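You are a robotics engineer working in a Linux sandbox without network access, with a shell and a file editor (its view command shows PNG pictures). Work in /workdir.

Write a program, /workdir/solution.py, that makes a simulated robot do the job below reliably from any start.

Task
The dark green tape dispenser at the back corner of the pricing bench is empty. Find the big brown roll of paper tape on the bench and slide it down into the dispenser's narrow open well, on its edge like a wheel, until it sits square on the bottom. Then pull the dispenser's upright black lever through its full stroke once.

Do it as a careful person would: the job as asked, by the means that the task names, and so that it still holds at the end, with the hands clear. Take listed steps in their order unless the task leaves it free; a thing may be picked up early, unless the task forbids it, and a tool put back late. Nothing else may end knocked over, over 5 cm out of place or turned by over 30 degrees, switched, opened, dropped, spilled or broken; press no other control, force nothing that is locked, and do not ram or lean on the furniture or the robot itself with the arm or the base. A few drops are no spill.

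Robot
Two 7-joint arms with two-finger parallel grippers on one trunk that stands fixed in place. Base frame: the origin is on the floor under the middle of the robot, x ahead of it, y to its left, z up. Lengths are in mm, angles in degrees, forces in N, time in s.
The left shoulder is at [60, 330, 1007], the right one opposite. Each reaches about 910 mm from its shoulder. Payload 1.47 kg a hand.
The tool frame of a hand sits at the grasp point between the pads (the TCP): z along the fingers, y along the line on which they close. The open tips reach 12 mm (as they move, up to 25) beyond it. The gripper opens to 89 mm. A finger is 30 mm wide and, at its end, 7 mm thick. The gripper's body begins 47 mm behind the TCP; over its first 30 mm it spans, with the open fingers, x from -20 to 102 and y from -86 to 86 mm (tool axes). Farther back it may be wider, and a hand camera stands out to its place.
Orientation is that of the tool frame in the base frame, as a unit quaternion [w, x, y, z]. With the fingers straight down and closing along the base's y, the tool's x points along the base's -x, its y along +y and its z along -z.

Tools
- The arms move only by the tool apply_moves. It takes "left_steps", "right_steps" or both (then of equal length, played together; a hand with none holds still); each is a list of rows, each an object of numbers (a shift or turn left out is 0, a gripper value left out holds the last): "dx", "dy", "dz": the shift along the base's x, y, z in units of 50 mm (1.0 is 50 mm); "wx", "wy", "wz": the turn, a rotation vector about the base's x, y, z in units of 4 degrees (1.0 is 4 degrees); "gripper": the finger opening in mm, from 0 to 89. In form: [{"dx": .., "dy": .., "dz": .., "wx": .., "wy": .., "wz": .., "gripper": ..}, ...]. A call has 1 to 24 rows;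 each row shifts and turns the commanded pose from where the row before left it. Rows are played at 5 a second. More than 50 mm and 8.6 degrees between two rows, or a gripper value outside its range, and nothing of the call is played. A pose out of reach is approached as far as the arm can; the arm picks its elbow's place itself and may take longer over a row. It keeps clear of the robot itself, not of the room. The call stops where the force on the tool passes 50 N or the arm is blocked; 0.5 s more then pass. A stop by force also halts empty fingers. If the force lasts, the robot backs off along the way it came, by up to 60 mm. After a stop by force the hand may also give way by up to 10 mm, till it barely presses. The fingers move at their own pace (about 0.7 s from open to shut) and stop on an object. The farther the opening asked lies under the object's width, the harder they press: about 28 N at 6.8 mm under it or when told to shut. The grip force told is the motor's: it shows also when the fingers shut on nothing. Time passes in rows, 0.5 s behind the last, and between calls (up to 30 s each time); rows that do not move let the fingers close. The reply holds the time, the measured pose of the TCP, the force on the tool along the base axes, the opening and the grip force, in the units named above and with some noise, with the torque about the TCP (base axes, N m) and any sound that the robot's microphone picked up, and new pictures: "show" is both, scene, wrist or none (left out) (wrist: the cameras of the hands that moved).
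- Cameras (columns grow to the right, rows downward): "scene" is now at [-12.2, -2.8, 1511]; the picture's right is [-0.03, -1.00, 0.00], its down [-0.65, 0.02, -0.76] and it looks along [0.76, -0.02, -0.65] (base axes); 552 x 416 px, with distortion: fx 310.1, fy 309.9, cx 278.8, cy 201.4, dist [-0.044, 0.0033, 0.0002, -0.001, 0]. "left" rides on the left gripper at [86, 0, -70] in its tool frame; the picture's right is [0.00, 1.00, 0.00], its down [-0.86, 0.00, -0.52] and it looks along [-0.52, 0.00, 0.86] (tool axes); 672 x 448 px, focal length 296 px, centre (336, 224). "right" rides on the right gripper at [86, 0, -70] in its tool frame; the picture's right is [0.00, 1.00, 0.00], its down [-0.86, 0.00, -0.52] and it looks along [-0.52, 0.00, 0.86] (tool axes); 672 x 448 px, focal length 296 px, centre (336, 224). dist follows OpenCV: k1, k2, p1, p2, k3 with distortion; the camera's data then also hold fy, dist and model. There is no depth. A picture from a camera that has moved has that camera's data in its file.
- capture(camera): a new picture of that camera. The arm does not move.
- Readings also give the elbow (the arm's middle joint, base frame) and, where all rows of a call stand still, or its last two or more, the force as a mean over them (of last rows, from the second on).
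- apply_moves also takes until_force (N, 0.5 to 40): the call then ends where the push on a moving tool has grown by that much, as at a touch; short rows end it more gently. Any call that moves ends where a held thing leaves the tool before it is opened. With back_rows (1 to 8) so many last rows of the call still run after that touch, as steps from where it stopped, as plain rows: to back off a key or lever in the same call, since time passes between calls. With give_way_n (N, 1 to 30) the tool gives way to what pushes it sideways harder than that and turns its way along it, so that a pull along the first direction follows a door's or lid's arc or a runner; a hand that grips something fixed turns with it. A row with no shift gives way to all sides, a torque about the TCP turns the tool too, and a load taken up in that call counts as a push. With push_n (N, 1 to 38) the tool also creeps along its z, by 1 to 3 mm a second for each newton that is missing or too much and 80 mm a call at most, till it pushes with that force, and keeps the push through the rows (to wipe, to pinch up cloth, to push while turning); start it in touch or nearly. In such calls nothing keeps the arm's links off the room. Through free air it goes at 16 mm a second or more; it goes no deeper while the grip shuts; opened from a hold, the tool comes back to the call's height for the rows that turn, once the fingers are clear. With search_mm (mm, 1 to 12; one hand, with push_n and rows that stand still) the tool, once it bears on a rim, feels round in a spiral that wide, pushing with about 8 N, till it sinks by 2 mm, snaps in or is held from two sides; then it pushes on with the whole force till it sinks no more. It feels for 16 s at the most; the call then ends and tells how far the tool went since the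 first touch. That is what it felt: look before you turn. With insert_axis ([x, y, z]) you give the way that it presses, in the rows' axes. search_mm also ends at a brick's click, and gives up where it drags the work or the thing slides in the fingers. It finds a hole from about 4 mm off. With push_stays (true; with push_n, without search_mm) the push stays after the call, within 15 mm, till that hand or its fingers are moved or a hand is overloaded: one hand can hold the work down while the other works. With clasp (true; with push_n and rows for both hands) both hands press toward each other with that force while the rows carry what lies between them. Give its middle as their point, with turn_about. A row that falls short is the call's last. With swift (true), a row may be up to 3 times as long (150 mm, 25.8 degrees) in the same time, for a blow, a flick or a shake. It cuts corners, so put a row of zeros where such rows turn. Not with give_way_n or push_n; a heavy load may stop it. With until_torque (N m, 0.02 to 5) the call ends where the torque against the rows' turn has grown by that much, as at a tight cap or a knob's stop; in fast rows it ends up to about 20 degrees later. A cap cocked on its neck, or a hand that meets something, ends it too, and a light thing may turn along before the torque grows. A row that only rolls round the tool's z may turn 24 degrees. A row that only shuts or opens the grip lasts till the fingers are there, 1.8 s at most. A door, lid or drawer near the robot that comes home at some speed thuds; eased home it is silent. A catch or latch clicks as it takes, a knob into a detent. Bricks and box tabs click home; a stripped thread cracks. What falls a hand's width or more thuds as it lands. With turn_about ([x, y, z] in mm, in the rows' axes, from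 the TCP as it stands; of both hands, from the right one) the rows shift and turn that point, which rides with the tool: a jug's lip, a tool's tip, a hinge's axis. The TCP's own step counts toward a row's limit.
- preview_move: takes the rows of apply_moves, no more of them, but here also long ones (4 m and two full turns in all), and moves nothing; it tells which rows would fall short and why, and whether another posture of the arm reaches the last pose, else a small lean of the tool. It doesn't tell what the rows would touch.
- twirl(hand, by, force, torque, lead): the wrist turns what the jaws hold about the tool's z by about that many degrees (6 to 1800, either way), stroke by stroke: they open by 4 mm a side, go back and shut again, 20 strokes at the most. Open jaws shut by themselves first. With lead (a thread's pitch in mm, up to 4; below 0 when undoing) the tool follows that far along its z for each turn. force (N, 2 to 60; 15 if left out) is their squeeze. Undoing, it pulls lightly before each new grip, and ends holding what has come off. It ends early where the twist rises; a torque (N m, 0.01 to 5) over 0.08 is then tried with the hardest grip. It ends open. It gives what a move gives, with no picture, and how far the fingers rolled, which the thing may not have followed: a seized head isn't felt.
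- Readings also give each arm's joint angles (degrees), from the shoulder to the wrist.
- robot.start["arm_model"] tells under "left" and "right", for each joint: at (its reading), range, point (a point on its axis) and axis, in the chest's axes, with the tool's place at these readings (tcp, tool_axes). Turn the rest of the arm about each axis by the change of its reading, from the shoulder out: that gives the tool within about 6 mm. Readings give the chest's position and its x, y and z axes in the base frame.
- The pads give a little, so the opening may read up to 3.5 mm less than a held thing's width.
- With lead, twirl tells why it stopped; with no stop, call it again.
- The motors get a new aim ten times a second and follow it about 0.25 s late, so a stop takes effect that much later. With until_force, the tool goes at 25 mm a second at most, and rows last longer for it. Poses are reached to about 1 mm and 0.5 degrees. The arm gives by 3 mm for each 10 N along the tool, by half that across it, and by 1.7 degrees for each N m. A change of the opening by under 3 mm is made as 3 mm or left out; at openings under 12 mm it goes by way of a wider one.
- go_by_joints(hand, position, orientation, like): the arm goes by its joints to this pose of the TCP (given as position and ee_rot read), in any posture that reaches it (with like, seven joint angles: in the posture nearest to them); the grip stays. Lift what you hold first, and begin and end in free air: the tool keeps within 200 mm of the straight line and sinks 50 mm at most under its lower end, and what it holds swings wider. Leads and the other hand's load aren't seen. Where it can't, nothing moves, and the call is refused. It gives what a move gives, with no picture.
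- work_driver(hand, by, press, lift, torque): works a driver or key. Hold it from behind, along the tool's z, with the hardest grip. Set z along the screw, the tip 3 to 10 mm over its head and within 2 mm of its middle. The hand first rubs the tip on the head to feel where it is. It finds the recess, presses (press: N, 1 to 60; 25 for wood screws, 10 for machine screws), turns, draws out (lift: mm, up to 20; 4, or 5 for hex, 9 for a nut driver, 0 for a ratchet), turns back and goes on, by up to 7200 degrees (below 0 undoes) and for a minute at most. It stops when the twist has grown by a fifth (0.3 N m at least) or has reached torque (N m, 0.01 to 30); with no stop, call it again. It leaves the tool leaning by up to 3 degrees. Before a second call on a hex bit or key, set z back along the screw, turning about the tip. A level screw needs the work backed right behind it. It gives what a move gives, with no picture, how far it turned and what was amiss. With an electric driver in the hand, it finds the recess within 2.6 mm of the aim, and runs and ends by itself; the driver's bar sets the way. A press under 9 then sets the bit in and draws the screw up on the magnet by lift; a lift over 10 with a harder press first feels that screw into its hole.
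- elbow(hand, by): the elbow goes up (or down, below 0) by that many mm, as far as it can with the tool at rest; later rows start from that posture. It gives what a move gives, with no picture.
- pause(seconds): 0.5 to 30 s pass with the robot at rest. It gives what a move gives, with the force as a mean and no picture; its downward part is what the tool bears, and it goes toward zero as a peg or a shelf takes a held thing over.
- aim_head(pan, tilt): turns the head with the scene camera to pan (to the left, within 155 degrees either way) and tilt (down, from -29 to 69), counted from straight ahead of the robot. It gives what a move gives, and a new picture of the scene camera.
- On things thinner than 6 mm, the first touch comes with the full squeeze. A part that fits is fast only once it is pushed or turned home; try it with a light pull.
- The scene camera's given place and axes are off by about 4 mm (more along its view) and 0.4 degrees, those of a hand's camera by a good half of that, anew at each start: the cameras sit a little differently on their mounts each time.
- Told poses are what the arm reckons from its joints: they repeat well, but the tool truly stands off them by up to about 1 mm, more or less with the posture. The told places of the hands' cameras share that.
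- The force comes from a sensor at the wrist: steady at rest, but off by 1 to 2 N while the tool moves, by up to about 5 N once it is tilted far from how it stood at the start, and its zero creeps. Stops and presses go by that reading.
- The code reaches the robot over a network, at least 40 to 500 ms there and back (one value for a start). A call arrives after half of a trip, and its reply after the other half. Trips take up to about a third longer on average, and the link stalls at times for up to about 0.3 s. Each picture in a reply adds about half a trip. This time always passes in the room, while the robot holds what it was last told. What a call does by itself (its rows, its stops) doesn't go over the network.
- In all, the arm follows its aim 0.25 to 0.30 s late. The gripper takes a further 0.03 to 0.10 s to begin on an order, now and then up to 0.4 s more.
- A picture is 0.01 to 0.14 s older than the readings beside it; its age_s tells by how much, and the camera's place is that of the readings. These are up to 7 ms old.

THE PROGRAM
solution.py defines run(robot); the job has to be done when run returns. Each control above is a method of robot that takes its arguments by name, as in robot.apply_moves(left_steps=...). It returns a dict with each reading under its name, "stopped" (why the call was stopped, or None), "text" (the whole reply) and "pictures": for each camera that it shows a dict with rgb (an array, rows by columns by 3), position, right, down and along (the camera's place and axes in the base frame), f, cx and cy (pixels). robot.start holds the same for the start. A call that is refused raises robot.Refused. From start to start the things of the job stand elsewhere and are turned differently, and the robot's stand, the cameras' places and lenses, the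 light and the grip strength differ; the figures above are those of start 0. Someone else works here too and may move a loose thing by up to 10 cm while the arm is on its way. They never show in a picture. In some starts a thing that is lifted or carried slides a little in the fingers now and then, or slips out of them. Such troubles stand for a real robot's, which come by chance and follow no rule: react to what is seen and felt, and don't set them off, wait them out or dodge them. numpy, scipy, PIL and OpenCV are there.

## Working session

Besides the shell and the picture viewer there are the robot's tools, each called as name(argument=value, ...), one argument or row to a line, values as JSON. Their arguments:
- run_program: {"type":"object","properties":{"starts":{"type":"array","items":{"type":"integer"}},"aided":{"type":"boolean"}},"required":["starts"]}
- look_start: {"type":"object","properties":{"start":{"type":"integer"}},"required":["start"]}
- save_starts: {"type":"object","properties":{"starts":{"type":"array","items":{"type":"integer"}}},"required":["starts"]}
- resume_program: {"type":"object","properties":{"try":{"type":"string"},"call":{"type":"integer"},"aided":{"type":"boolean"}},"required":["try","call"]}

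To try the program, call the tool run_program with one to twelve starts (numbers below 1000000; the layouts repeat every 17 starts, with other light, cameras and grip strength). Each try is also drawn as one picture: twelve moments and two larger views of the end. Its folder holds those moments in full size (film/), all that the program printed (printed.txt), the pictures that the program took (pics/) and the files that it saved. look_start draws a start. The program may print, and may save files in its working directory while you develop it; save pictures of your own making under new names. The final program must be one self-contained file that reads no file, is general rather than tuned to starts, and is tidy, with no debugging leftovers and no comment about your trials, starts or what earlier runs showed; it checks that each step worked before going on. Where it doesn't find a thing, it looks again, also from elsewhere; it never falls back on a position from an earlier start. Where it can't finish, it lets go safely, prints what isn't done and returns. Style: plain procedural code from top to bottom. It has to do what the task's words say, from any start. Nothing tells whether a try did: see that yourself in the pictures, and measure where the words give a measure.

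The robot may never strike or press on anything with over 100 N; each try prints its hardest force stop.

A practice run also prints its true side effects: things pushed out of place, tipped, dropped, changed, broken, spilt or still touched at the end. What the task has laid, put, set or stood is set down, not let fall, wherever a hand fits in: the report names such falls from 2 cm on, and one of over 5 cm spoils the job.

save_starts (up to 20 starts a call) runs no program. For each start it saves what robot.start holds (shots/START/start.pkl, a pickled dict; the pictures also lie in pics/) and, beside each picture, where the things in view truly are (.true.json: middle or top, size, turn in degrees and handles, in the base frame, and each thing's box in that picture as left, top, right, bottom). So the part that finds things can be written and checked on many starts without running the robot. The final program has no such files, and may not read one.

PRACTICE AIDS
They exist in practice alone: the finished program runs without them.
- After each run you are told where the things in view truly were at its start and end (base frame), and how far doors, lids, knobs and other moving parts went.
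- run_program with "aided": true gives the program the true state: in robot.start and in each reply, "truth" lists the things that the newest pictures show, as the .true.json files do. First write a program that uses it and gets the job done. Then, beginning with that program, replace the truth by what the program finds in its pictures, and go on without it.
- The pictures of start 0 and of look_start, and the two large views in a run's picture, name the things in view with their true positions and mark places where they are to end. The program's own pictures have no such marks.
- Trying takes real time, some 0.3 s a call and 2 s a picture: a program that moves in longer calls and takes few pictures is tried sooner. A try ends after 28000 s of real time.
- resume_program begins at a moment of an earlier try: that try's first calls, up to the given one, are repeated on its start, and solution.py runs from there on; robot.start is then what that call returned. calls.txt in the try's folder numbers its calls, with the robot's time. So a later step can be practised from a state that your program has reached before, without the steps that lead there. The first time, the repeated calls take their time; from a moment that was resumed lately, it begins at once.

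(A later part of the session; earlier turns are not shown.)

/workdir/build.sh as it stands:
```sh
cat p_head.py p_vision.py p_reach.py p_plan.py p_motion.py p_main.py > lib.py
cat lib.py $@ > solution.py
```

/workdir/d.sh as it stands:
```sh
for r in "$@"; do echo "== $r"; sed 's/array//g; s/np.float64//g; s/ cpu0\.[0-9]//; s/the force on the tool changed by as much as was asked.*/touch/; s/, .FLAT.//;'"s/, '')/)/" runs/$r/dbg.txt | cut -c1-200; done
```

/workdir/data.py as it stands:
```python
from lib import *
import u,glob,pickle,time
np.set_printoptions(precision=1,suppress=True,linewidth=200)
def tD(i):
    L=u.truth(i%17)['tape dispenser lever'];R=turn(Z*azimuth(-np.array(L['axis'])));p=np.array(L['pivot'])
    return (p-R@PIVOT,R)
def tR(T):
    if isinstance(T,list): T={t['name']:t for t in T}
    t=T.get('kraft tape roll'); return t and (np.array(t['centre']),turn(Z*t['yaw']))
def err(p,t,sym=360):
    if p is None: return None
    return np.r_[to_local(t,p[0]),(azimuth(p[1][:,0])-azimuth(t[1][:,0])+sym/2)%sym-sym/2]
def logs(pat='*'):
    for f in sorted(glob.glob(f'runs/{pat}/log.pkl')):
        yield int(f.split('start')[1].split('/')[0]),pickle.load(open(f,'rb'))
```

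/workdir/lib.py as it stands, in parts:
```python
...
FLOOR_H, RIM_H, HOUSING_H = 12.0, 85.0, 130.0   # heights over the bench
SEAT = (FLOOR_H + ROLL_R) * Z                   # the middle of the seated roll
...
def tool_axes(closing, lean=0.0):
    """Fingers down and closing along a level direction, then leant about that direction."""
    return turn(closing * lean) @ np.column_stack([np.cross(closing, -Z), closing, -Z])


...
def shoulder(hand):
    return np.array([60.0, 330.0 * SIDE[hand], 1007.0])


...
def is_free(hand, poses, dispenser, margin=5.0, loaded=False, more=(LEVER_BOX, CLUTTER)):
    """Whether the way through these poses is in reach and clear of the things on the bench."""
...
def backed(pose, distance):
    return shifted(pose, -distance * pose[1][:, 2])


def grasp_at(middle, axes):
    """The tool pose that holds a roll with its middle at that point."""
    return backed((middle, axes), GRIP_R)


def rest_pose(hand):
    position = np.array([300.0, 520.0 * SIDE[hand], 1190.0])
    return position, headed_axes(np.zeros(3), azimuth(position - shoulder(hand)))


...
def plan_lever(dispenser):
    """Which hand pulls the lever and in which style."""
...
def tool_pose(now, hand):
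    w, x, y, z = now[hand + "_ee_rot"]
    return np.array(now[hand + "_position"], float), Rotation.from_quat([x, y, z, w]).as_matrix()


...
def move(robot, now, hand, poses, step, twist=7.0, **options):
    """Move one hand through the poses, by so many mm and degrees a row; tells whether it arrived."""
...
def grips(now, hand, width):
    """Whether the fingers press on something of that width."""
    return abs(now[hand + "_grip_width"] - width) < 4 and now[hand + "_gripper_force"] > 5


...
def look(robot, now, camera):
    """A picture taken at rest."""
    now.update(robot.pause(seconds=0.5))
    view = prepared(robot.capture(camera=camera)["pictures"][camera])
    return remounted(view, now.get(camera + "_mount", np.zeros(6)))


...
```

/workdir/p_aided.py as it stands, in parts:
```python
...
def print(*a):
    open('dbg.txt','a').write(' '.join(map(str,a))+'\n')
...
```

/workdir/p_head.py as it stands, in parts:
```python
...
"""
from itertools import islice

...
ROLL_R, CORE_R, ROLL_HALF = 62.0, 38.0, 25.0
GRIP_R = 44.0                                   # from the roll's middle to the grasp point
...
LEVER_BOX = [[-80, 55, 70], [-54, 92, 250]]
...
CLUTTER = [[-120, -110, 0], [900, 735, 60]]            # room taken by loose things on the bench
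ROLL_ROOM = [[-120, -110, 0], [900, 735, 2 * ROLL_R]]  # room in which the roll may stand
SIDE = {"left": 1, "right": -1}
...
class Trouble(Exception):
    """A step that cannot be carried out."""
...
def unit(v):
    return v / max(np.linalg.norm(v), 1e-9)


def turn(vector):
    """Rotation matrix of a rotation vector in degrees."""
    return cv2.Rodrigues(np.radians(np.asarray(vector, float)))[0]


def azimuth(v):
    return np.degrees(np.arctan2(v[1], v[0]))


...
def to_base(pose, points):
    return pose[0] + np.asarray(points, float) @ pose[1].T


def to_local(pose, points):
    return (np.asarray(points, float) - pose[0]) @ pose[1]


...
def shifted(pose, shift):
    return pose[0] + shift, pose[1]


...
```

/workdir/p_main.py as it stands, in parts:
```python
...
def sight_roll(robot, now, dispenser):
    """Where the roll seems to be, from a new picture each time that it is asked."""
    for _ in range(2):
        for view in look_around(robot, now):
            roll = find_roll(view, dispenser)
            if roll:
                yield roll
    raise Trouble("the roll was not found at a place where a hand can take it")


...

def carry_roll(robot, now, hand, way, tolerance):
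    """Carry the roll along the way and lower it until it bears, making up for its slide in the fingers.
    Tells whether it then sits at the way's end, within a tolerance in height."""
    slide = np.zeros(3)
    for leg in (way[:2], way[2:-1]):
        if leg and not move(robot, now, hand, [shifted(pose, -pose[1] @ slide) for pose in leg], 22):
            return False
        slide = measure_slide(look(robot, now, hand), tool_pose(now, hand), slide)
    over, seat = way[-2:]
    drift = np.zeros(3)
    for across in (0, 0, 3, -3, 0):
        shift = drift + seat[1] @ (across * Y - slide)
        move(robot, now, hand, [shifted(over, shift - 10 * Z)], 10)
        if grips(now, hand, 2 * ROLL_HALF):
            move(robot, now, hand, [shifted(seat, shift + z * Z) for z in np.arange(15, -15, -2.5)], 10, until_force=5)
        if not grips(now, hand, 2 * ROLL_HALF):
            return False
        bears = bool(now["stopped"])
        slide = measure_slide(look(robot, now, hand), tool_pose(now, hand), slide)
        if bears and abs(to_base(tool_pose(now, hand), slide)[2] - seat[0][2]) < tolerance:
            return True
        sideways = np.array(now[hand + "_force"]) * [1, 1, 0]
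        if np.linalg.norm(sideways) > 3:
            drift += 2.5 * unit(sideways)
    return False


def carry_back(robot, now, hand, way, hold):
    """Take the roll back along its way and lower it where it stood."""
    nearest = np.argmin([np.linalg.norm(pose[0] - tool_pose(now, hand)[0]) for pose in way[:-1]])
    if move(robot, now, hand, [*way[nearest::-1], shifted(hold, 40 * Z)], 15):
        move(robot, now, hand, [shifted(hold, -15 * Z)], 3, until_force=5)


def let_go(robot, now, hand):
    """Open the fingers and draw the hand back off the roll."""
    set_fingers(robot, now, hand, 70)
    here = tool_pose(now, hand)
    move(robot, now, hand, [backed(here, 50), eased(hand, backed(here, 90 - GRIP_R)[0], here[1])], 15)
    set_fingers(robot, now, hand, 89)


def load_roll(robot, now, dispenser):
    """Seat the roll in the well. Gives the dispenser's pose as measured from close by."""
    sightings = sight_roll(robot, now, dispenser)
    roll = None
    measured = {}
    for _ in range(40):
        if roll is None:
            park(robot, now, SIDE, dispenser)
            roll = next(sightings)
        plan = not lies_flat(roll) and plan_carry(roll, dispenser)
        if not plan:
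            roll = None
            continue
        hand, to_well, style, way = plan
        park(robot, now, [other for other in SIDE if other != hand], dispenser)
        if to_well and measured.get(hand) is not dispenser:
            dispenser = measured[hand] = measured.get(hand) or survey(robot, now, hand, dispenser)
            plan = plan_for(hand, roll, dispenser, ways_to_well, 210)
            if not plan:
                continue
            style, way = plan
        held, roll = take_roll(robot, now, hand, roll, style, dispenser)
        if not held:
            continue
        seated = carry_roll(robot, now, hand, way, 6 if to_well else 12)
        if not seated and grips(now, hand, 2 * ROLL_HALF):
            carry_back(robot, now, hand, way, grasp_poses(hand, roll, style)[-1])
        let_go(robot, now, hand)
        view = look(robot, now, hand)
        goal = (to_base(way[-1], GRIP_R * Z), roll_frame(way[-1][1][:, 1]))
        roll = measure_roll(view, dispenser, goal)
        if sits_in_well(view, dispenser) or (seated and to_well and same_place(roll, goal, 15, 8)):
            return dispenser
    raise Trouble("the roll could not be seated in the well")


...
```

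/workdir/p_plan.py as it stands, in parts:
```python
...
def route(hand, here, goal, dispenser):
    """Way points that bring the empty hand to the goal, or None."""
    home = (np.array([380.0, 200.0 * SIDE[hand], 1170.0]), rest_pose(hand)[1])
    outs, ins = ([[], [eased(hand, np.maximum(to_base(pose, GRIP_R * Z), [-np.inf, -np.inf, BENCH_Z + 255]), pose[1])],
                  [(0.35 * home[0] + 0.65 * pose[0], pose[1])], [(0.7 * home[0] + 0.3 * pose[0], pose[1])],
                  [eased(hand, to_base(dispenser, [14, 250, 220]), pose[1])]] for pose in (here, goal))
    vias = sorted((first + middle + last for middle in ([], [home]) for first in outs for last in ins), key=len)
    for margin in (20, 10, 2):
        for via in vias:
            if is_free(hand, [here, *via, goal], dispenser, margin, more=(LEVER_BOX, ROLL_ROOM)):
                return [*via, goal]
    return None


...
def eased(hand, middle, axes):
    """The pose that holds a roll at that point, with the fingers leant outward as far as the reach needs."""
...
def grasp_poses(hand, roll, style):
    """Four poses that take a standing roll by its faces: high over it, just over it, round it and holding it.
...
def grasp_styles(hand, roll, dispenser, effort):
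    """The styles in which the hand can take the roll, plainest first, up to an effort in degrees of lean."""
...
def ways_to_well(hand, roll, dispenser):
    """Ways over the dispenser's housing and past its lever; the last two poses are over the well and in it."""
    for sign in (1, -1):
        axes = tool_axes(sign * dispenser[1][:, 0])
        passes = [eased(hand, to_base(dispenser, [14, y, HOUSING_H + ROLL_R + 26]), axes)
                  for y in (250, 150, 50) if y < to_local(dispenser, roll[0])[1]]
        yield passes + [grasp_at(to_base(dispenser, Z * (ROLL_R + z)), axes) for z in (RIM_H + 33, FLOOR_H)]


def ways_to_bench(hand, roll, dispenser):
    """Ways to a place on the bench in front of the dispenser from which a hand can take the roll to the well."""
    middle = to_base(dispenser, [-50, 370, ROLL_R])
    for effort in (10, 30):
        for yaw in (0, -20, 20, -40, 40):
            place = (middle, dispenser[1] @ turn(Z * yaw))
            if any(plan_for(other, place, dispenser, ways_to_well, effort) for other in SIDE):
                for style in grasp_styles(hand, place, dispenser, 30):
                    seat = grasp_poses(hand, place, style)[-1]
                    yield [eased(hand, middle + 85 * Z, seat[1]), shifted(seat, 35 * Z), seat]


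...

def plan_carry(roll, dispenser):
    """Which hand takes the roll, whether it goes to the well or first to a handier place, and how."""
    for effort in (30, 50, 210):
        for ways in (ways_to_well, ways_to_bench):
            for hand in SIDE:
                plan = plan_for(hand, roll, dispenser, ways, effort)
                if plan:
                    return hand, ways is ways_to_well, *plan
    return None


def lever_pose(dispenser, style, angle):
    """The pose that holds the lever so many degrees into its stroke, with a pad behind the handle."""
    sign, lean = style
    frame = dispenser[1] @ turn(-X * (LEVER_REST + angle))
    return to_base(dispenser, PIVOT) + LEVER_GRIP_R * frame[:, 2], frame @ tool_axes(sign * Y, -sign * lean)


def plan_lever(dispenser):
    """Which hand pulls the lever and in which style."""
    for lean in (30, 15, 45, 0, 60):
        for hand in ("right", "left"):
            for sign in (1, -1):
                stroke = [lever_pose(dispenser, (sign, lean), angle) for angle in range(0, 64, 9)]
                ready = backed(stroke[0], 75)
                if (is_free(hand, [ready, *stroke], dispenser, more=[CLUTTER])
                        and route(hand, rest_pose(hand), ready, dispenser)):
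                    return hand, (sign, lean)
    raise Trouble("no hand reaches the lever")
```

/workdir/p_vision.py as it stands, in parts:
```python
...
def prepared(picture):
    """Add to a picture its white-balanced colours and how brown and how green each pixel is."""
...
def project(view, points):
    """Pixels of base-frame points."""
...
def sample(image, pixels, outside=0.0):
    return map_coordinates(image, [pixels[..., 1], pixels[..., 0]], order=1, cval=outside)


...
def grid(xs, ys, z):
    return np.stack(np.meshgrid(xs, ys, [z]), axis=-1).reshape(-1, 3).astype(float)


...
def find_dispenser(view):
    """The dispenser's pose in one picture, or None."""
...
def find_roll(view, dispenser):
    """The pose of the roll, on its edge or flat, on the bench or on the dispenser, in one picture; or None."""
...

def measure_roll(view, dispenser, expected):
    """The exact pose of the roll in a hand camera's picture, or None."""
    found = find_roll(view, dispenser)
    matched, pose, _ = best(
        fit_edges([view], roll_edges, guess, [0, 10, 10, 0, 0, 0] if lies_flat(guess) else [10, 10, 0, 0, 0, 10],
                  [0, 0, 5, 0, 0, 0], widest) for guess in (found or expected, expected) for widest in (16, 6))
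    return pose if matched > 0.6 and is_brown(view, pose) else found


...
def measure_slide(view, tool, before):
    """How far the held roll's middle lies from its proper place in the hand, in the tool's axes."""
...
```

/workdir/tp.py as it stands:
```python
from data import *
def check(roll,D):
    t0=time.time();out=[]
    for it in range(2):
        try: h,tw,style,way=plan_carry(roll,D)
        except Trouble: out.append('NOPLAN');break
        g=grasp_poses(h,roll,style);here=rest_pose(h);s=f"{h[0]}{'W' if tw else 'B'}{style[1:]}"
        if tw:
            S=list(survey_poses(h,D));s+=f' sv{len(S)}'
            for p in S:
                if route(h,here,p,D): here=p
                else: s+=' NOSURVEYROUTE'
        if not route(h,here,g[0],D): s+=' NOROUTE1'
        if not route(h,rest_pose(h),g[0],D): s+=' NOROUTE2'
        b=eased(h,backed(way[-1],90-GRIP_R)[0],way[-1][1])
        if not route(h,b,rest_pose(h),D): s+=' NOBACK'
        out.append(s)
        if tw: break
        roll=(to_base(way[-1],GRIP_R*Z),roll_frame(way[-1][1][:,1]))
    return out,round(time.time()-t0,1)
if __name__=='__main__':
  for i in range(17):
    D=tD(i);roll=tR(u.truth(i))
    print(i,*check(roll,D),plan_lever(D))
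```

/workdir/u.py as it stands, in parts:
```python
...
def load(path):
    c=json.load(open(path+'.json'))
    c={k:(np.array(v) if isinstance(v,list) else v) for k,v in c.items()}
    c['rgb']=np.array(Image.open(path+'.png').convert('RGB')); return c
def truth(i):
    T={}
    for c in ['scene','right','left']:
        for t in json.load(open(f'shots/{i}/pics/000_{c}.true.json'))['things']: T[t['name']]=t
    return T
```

View /workdir/z.png

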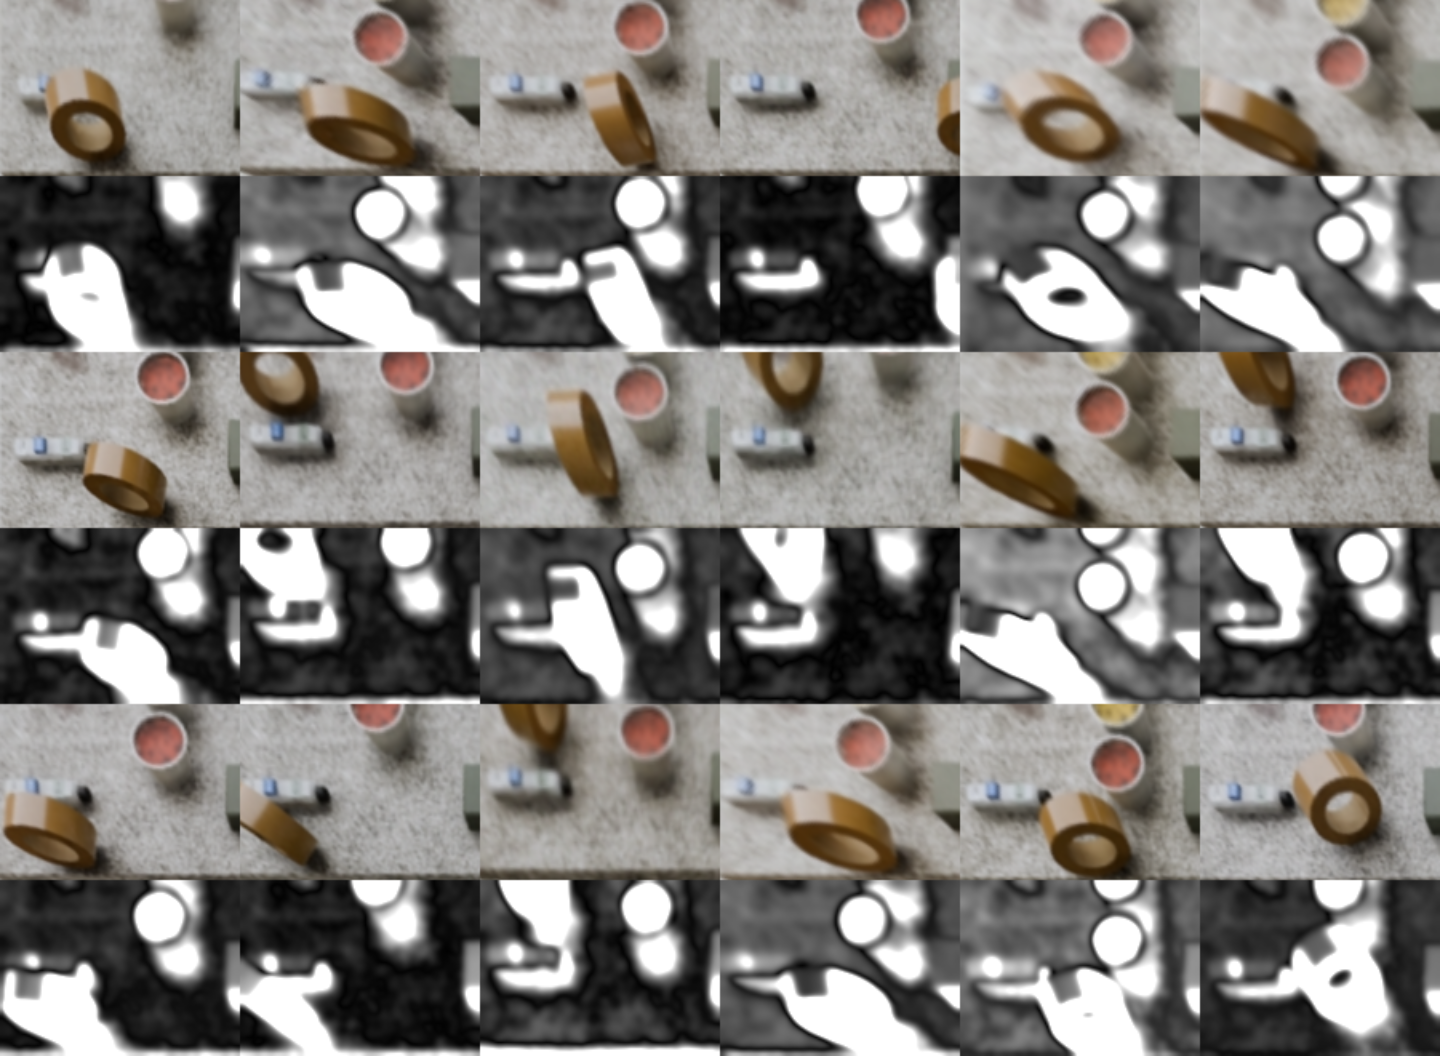

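```bash
cd /workdir && python - <<'E'
s=open('p_vision.py').read()
s=s.replace('''def measure_roll(''','''def free_places(view, dispenser, roll):
    """Middles for a roll set down on the bench in front of the dispenser, those over bare bench first."""
    points = grid(np.arange(-105, 60, 5), np.arange(300, 640, 5), 0)
    pixels = project(view, to_base(dispenser, points))
    tones = np.log(cv2.GaussianBlur(view["colour"], (0, 0), 2.5) + 0.03)
    tones = np.stack([sample(tones[..., c], pixels, -3) for c in range(3)], axis=-1)
    sight, toward = to_base(dispenser, points) - view["position"], roll[0] - view["position"]
    beside_roll = np.linalg.norm(np.cross(sight, toward), axis=1) / np.linalg.norm(sight, axis=1) > ROLL_R + 30
    taken = points[beside_roll & (np.abs(tones - np.percentile(tones[beside_roll], 70, axis=0)).max(axis=1) > 0.5)]
    places = [np.array([x, y, ROLL_R]) for y in range(370, 571, 40) for x in (-50, -70)]
    places.sort(key=lambda place: (np.abs(taken - place)[:, :2] < [38, 65]).all(axis=1).sum() // 10)
    return to_base(dispenser, places)


def measure_roll(''')
open('p_vision.py','w').write(s)

s=open('p_plan.py').read()
a=s.index('def ways_to_bench');b=s.index('def lever_pose')
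s=s[:a]+'''def ways_to_bench(hand, places, dispenser):
    """Ways to a place on the bench from which a hand can take the roll to the well."""
    for middle, effort, yaw in product(places, (10, 30, 50), (0, -20, 20, -40, 40)):
        place = (middle, dispenser[1] @ turn(Z * yaw))
        if any(plan_for(other, place, dispenser, ways_to_well(other, place, dispenser), effort) for other in SIDE):
            for style in grasp_styles(hand, place, dispenser, max(effort, 30)):
                seat = grasp_poses(hand, place, style)[-1]
                yield [eased(hand, middle + 90 * Z, seat[1]), seat]


def plan_for(hand, roll, dispenser, ways, effort):
    """A style of grasp and the way on which the hand then carries the roll, or None."""
    styles = grasp_styles(hand, roll, dispenser, effort)
    for way in islice(ways, 30) if styles else ():
        if is_free(hand, [way[0], *way[:-1]], dispenser, loaded=True, more=[LEVER_BOX]):
            for style, height in product(styles, (90, 155)):
                hold = grasp_poses(hand, roll, style)[-1]
                lifted = eased(hand, to_base(hold, GRIP_R * Z) + height * Z, hold[1])
                if is_free(hand, [lifted, lifted, way[0]], dispenser, loaded=True):
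                    return style, [lifted, *way]
    return None


def plan_carry(roll, places, dispenser):
    """Which hand takes the roll, whether it goes to the well or first to a handier place, and how; or None."""
    for effort, to_well, hand in product((30, 50, 210), (True, False), SIDE):
        ways = ways_to_well(hand, roll, dispenser) if to_well else ways_to_bench(hand, places, dispenser)
        plan = plan_for(hand, roll, dispenser, ways, effort)
        if plan:
            return hand, to_well, *plan
    return None


'''+s[b:]
a=s.index('    for lean in (30, 15, 45');b=s.index('    raise Trouble("no hand reaches')
s=s[:a]+'''    for lean, hand, sign in product((30, 15, 45, 0, 60), ("right", "left"), (1, -1)):
        stroke = [lever_pose(dispenser, (sign, lean), angle) for angle in range(0, 64, 9)]
        ready = backed(stroke[0], 75)
        if is_free(hand, [ready, *stroke], dispenser, more=[CLUTTER]) and route(hand, rest_pose(hand), ready, dispenser):
            return hand, (sign, lean)
'''+s[b:]
s=s.replace('''    for margin in (20, 10, 2):
        for via in vias:
            if is_free(hand, [here, *via, goal], dispenser, margin, more=(LEVER_BOX, ROLL_ROOM)):
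                return [*via, goal]
''','''    for margin, via in product((20, 10, 2), vias):
        if is_free(hand, [here, *via, goal], dispenser, margin, more=(LEVER_BOX, ROLL_ROOM)):
            return [*via, goal]
''')
open('p_plan.py','w').write(s)
s=open('p_head.py').read().replace('import islice','import islice, product');open('p_head.py','w').write(s)

s=open('p_main.py').read()
s=s.replace('''"""Where the roll seems to be, from a new picture each time that it is asked."""''','''"""Where the roll seems to be and where the bench is free, from a new picture each time that it is asked."""''')
s=s.replace('                yield roll\n','                yield roll, free_places(view, dispenser, roll)\n')
s=s.replace('roll = next(sightings)','roll, places = next(sightings)').replace('plan_carry(roll, dispenser)','plan_carry(roll, places, dispenser)')
s=s.replace('    roll = None\n    measured','    roll = places = None\n    measured')
s=s.replace('plan_for(hand, roll, dispenser, ways_to_well, 210)','plan_for(hand, roll, dispenser, ways_to_well(hand, roll, dispenser), 210)')
a=s.index('def carry_roll');b=s.index('def carry_back')
s=s[:a]+'''def lower(robot, now, hand, seat):
    """Bring the held roll straight down through that pose, slowly at the end; tells whether it came to bear."""
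    move(robot, now, hand, [shifted(seat, z * Z) for z in (35, *np.arange(12.5, -15, -2.5))], 10, until_force=5)
    return bool(now["stopped"]) and grips(now, hand, 2 * ROLL_HALF)


def carry_roll(robot, now, hand, way, to_well):
    """Carry the roll along the way and lower it until it bears, making up for its slide in the fingers.
    Tells whether it then sits as low as it should."""
    slide = np.zeros(3)
    for leg in filter(None, (way[:2], way[2:-1])):
        if not move(robot, now, hand, [shifted(pose, -pose[1] @ slide) for pose in leg], 22):
            return False
        slide = measure_slide(look(robot, now, hand), tool_pose(now, hand), slide)
    over, seat = way[-2:]
    drift = np.zeros(3)
    for across in (0, 0, 3, -3, 0) if to_well else (0,):
        shift = drift + seat[1] @ (across * Y - slide)
        move(robot, now, hand, [shifted(over, shift)], 10)
        if not (grips(now, hand, 2 * ROLL_HALF) and lower(robot, now, hand, shifted(seat, shift))):
            return False
        slide = measure_slide(look(robot, now, hand), tool_pose(now, hand), slide)
        if to_base(tool_pose(now, hand), slide)[2] < seat[0][2] + (6 if to_well else 12):
            return True
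        sideways = np.array(now[hand + "_force"]) * [1, 1, 0]
        if np.linalg.norm(sideways) > 3:
            drift += 2.5 * unit(sideways)
    return False


'''+s[b:]
s=s.replace("        move(robot, now, hand, [shifted(hold, -15 * Z)], 3, until_force=5)\n","        lower(robot, now, hand, hold)\n").replace("[*way[nearest::-1], shifted(hold, 40 * Z)]","way[nearest::-1]")
s=s.replace('carry_roll(robot, now, hand, way, 6 if to_well else 12)','carry_roll(robot, now, hand, way, to_well)')
s=s.replace('''            carry_back(robot, now, hand, way, grasp_poses(hand, roll, style)[-1])
''','''            carry_back(robot, now, hand, way, grasp_poses(hand, roll, style)[-1])
            let_go(robot, now, hand)
            roll, measured = None, {}
            continue
''')
s=s.replace('''    for _ in range(2):
        views = [look''','''    now.pop(hand + "_mount", None)
    for _ in range(2):
        views = [look''')
open('p_main.py','w').write(s)
s=open('tp.py').read()
s=s.replace('''        try: h,tw,style,way=plan_carry(roll,D)
        except Trouble: out.append('NOPLAN');break
''','''        P=plan_carry(roll,to_base(D,[[x,y,62] for y in range(370,571,40) for x in (-50,-70)]),D)
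        if not P: out.append('NOPLAN');break
        h,tw,style,way=P
''')
open('tp.py','w').write(s)
E
sh build.sh p_dev.py; python tp.py | cut -c1-90 | tail -8
cat > t11.py <<'E'
from data import *
for f in sorted(glob.glob('runs/00[57]*/log.pkl')):
    i=int(f.split('start')[1].split('/')[0]);l=pickle.load(open(f,'rb'))[0]
    v=prepared(l['pic']);D=find_dispenser(v);r=find_roll(v,D)
    print(i,D[0][:2].round(),round(azimuth(D[1][:,0])),to_local(D,r[0])[:2].round(),[tuple(map(int,p[:2].round())) for p in to_local(D,free_places(v,D,r))][:4])
E
python t11.py; sh d.sh 007_start9 | sed -n '7,12p'; sh d.sh 007_start22 | sed -n '10,15p'
```

```text
9 ['lB(0, 0)', 'rW(0, 0) sv3'] 0.2 ('right', (-1, 30))
10 ['lB(0, 0)', 'rW(0, 0) sv3'] 0.2 ('right', (-1, 30))
11 ['lB(-10, 0)', 'rW(-30, 0) sv3'] 0.4 ('left', (-1, 30))
12 ['lW(0, 0) sv3'] 0.0 ('right', (1, 30))
13 ['lW(0, 0) sv3'] 0.0 ('right', (1, 30))
14 ['lW(0, 0) sv3'] 0.1 ('right', (1, 30))
15 ['lW(0, 0) sv3'] 0.0 ('right', (1, 30))
16 ['lB(0, 17)', 'rW(-30, 0) sv3'] 0.8 ('left', (-1, 30))
0 [ 572. -285.] 0 [-73. 532.] [(-50, 370), (-70, 370), (-50, 410), (-70, 410)]
11 [ 488. -192.] -46 [-94. 428.] [(-50, 370), (-70, 370), (-50, 410), (-70, 410)]
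14 [480. -95.] 0 [-76. 426.] [(-50, 370), (-70, 370), (-50, 410), (-70, 410)]
15 [ 478. -141.] 0 [-76. 239.] [(-50, 370), (-70, 370), (-50, 410), (-70, 410)]
16 [ 479. -183.] -45 [-66. 455.] [(-50, 370), (-70, 370), (-50, 410), (-70, 410)]
2 [ 554. -253.] -45 [-88. 523.] [(-50, 370), (-70, 370), (-50, 410), (-70, 410)]
3 [ 422. -140.] 1 [-72. 456.] [(-50, 370), (-70, 370), (-50, 410), (-70, 410)]
4 [ 532. -242.] 0 [ 99. 621.] [(-50, 370), (-70, 370), (-50, 410), (-70, 410)]
7 [ 626. -140.] 0 [-44. 488.] [(-50, 370), (-70, 370), (-50, 410), (-70, 410)]
9 [ 569. -287.] 0 [126. 575.] [(-50, 370), (-70, 370), (-50, 410), (-70, 410)]
19 [ 555. -259.] -45 [-87. 528.] [(-70, 370), (-70, 410), (-50, 450), (-70, 450)]
22 [ 429. -144.] 0 [123. 575.] [(-50, 370), (-70, 370), (-50, 410), (-70, 410)]
23 [ 429. -140.] 0 [-89. 578.] [(-50, 370), (-70, 370), (-50, 410), (-70, 410)]
25 [ 431. -135.] 0 [-74. 612.] [(-50, 370), (-70, 370), (-50, 410), (-70, 410)]
27 [ 587. -287.] -1 [125. 590.] [(-50, 370), (-70, 370), (-50, 410), (-70, 410)]
28 [ 485. -194.] -45 [-95. 426.] [(-50, 370), (-70, 370), (-50, 410), (-70, 410)]
29 [476. -87.] 0 [-92. 444.] [(-50, 370), (-70, 370), (-50, 410), (-70, 410)]
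30 [472. -87.] 0 [-25. 425.] [(-50, 370), (-70, 370), (-50, 410), (-70, 410)]
9 [ 569. -287.] 0 [125. 573.] [(-50, 370), (-70, 370), (-50, 410), (-70, 410)]
38.5 take_roll True 49.6 27.7
   ! 42.8 left [521.6, 83.4, 1040.8] [0.2, 0.3, 0.1] 0.0 ['stopped in row 17 (left hand): the held thing left the tool; the commanded pose is now the measured one']
42.8 carry_roll False 0.0
50.1 measure_roll (([548.6,  67.1, 912. ]), (4.8)) true (([552.,  70., 911.]), 5.0, 37)
50.1 sits_in_well False
50.1 plan_carry right True (0, 0)
50.8 measure_roll (([545.5, 435. , 912. ]), (87.4)) true (([546., 435., 912.]), 87.0, 0)
58.2 take_roll True 49.9 22.3
   ! 59.9 left [541.6, 420.1, 1043.5] [0.1, 0.2, 0.0] 0.0 ['stopped in row 5 (left hand): the held thing left the tool; the commanded pose is now the measured one']
59.9 carry_roll False 0.0
66.8 measure_roll (([554.5, 429.8, 912. ]), (87.8)) true (([555., 430., 912.]), 88.0, 7)
66.8 sits_in_well False
```

```bash
cd /workdir && sed -i 's/< \[38, 65\]/< [33, 62]/' p_vision.py && sh build.sh p_dev.py && cat > tp3.py <<'E'
from tp import *
from collections import Counter
from multiprocessing import Pool
import sys
print(sorted({(round(tD(i)[0][0]),round(tD(i)[0][1]),round(azimuth(tD(i)[1][:,0]))) for i in range(17)}))
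print([(*map(int,to_local(tD(i),tR(u.truth(i))[0])[:2]),int(np.linalg.norm((tR(u.truth(i))[0]-shoulder('left'))[:2]))) for i in range(17)])
def job(k):
    rng=np.random.default_rng(k)
    while True:
        yaw=rng.choice([0,0,0,-45])
        D=(np.array([rng.uniform(400,650),rng.uniform(-340,-40),850]),turn(Z*yaw))
        q=np.array([rng.uniform(-95,130),rng.uniform(360,640),62])
        if np.hypot(*(q[:2]-[73,398]))<90: continue
        p=to_base(D,q)
        if np.linalg.norm((p-shoulder('left'))[:2])<830: break
    a=rng.uniform(0,180)
    try: lv=plan_lever(D)
    except Trouble: lv='NOLEVER'
    return D[0][:2].round(),int(yaw),q[:2].round(),p[:2].round(),round(a),*check((p,turn(Z*a)),D),lv
with Pool(2) as P: res=P.map(job,range(int(sys.argv[1])),chunksize=2)
C=Counter()
for r in res:
    s=' '.join(r[5])+str(r[7])
    if 'NO' in s or 'sv0' in s or 'sv1' in s: print(*r)
    C[s[:2]]+=1
print(C,max(r[6] for r in res))
E
time OMP_NUM_THREADS=1 python tp3.py 200
```

```text
[(425, -138, 0), (475, -138, 0), (475, -88, 0), (486, -186, -45), (525, -238, 0), (556, -257, -45), (575, -288, 0), (625, -138, 0)]
[(-77, 543, 444), (-85, 591, 305), (-86, 527, 822), (-75, 459, 290), (98, 617, 565), (121, 573, 497), (-87, 573, 297), (-42, 486, 523), (-74, 607, 322), (125, 576, 641), (124, 586, 639), (-93, 422, 676), (-92, 446, 324), (-28, 426, 387), (-76, 424, 339), (-77, 239, 408), (-59, 461, 725)]
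[614. -97.] -45 [-36. 382.] [858. 199.] 170 ['NOPLAN'] 7.9 ('left', (-1, 30))
[643. -50.] 0 [ 56. 592.] [699. 542.] 83 ['NOPLAN'] 19.3 ('left', (-1, 30))
[621. -45.] -45 [-90. 362.] [814. 275.] 23 ['NOPLAN'] 14.4 ('left', (1, 45))
Counter({'lB': 101, 'rW': 52, 'lW': 44, 'NO': 3}) 19.3
real	0m46.125s
user	1m16.318s
sys	0m0.118s
```

```bash
cd /workdir && python - <<'E'
s=open('p_plan.py').read()
a=s.index('    for sign in (1, -1):\n        axes = tool_axes(sign * dispenser');b=s.index('def ways_to_bench')
s=s[:a]+'''    for lean, sign in product((0, 10, -10, 20, -20), (1, -1)):
        axes = tool_axes(sign * dispenser[1][:, 0], lean)
        seat = grasp_at(to_base(dispenser, SEAT), axes)
        over = shifted(seat, (RIM_H - FLOOR_H + 30) * Z)
        if is_free(hand, [over, over, seat], dispenser, margin=2):
            yield [eased(hand, to_base(dispenser, [14, y, HOUSING_H + ROLL_R + 26]), axes)
                   for y in (250, 150, 50) if y < to_local(dispenser, roll[0])[1]] + [over, seat]


'''+s[b:]
open('p_plan.py','w').write(s)
E
sh build.sh p_dev.py; python tp.py | cut -c1-60
```

```text
0 ['rW(-20, 0) sv3'] 0.1 ('right', (-1, 30))
1 ['lW(0, 0) sv3'] 0.0 ('right', (1, 30))
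2 ['lB(50, 0)', 'rW(30, 0) sv3'] 0.5 ('left', (-1, 30))
3 ['lW(0, 0) sv3'] 0.0 ('right', (1, 30))
4 ['lB(0, 0)', 'rW(0, 0) sv3'] 0.2 ('right', (-1, 30))
5 ['lW(0, 0) sv3'] 0.1 ('right', (1, 30))
6 ['lW(0, 0) sv3'] 0.0 ('right', (1, 30))
7 ['lB(0, 0)', 'rW(-30, 0) sv3'] 0.3 ('right', (-1, 30))
8 ['lW(0, 0) sv3'] 0.0 ('right', (1, 30))
9 ['lB(0, 0)', 'rW(0, 0) sv3'] 0.2 ('right', (-1, 30))
10 ['lB(0, 0)', 'rW(0, 0) sv3'] 0.2 ('right', (-1, 30))
11 ['lB(-10, 0)', 'rW(-30, 0) sv3'] 0.4 ('left', (-1, 30))
12 ['lW(0, 0) sv3'] 0.0 ('right', (1, 30))
13 ['lW(0, 0) sv3'] 0.0 ('right', (1, 30))
14 ['lW(0, 0) sv3'] 0.1 ('right', (1, 30))
15 ['lW(0, 0) sv3'] 0.0 ('right', (1, 30))
16 ['lB(0, 17)', 'rW(-30, 0) sv3'] 0.8 ('left', (-1, 30))
```

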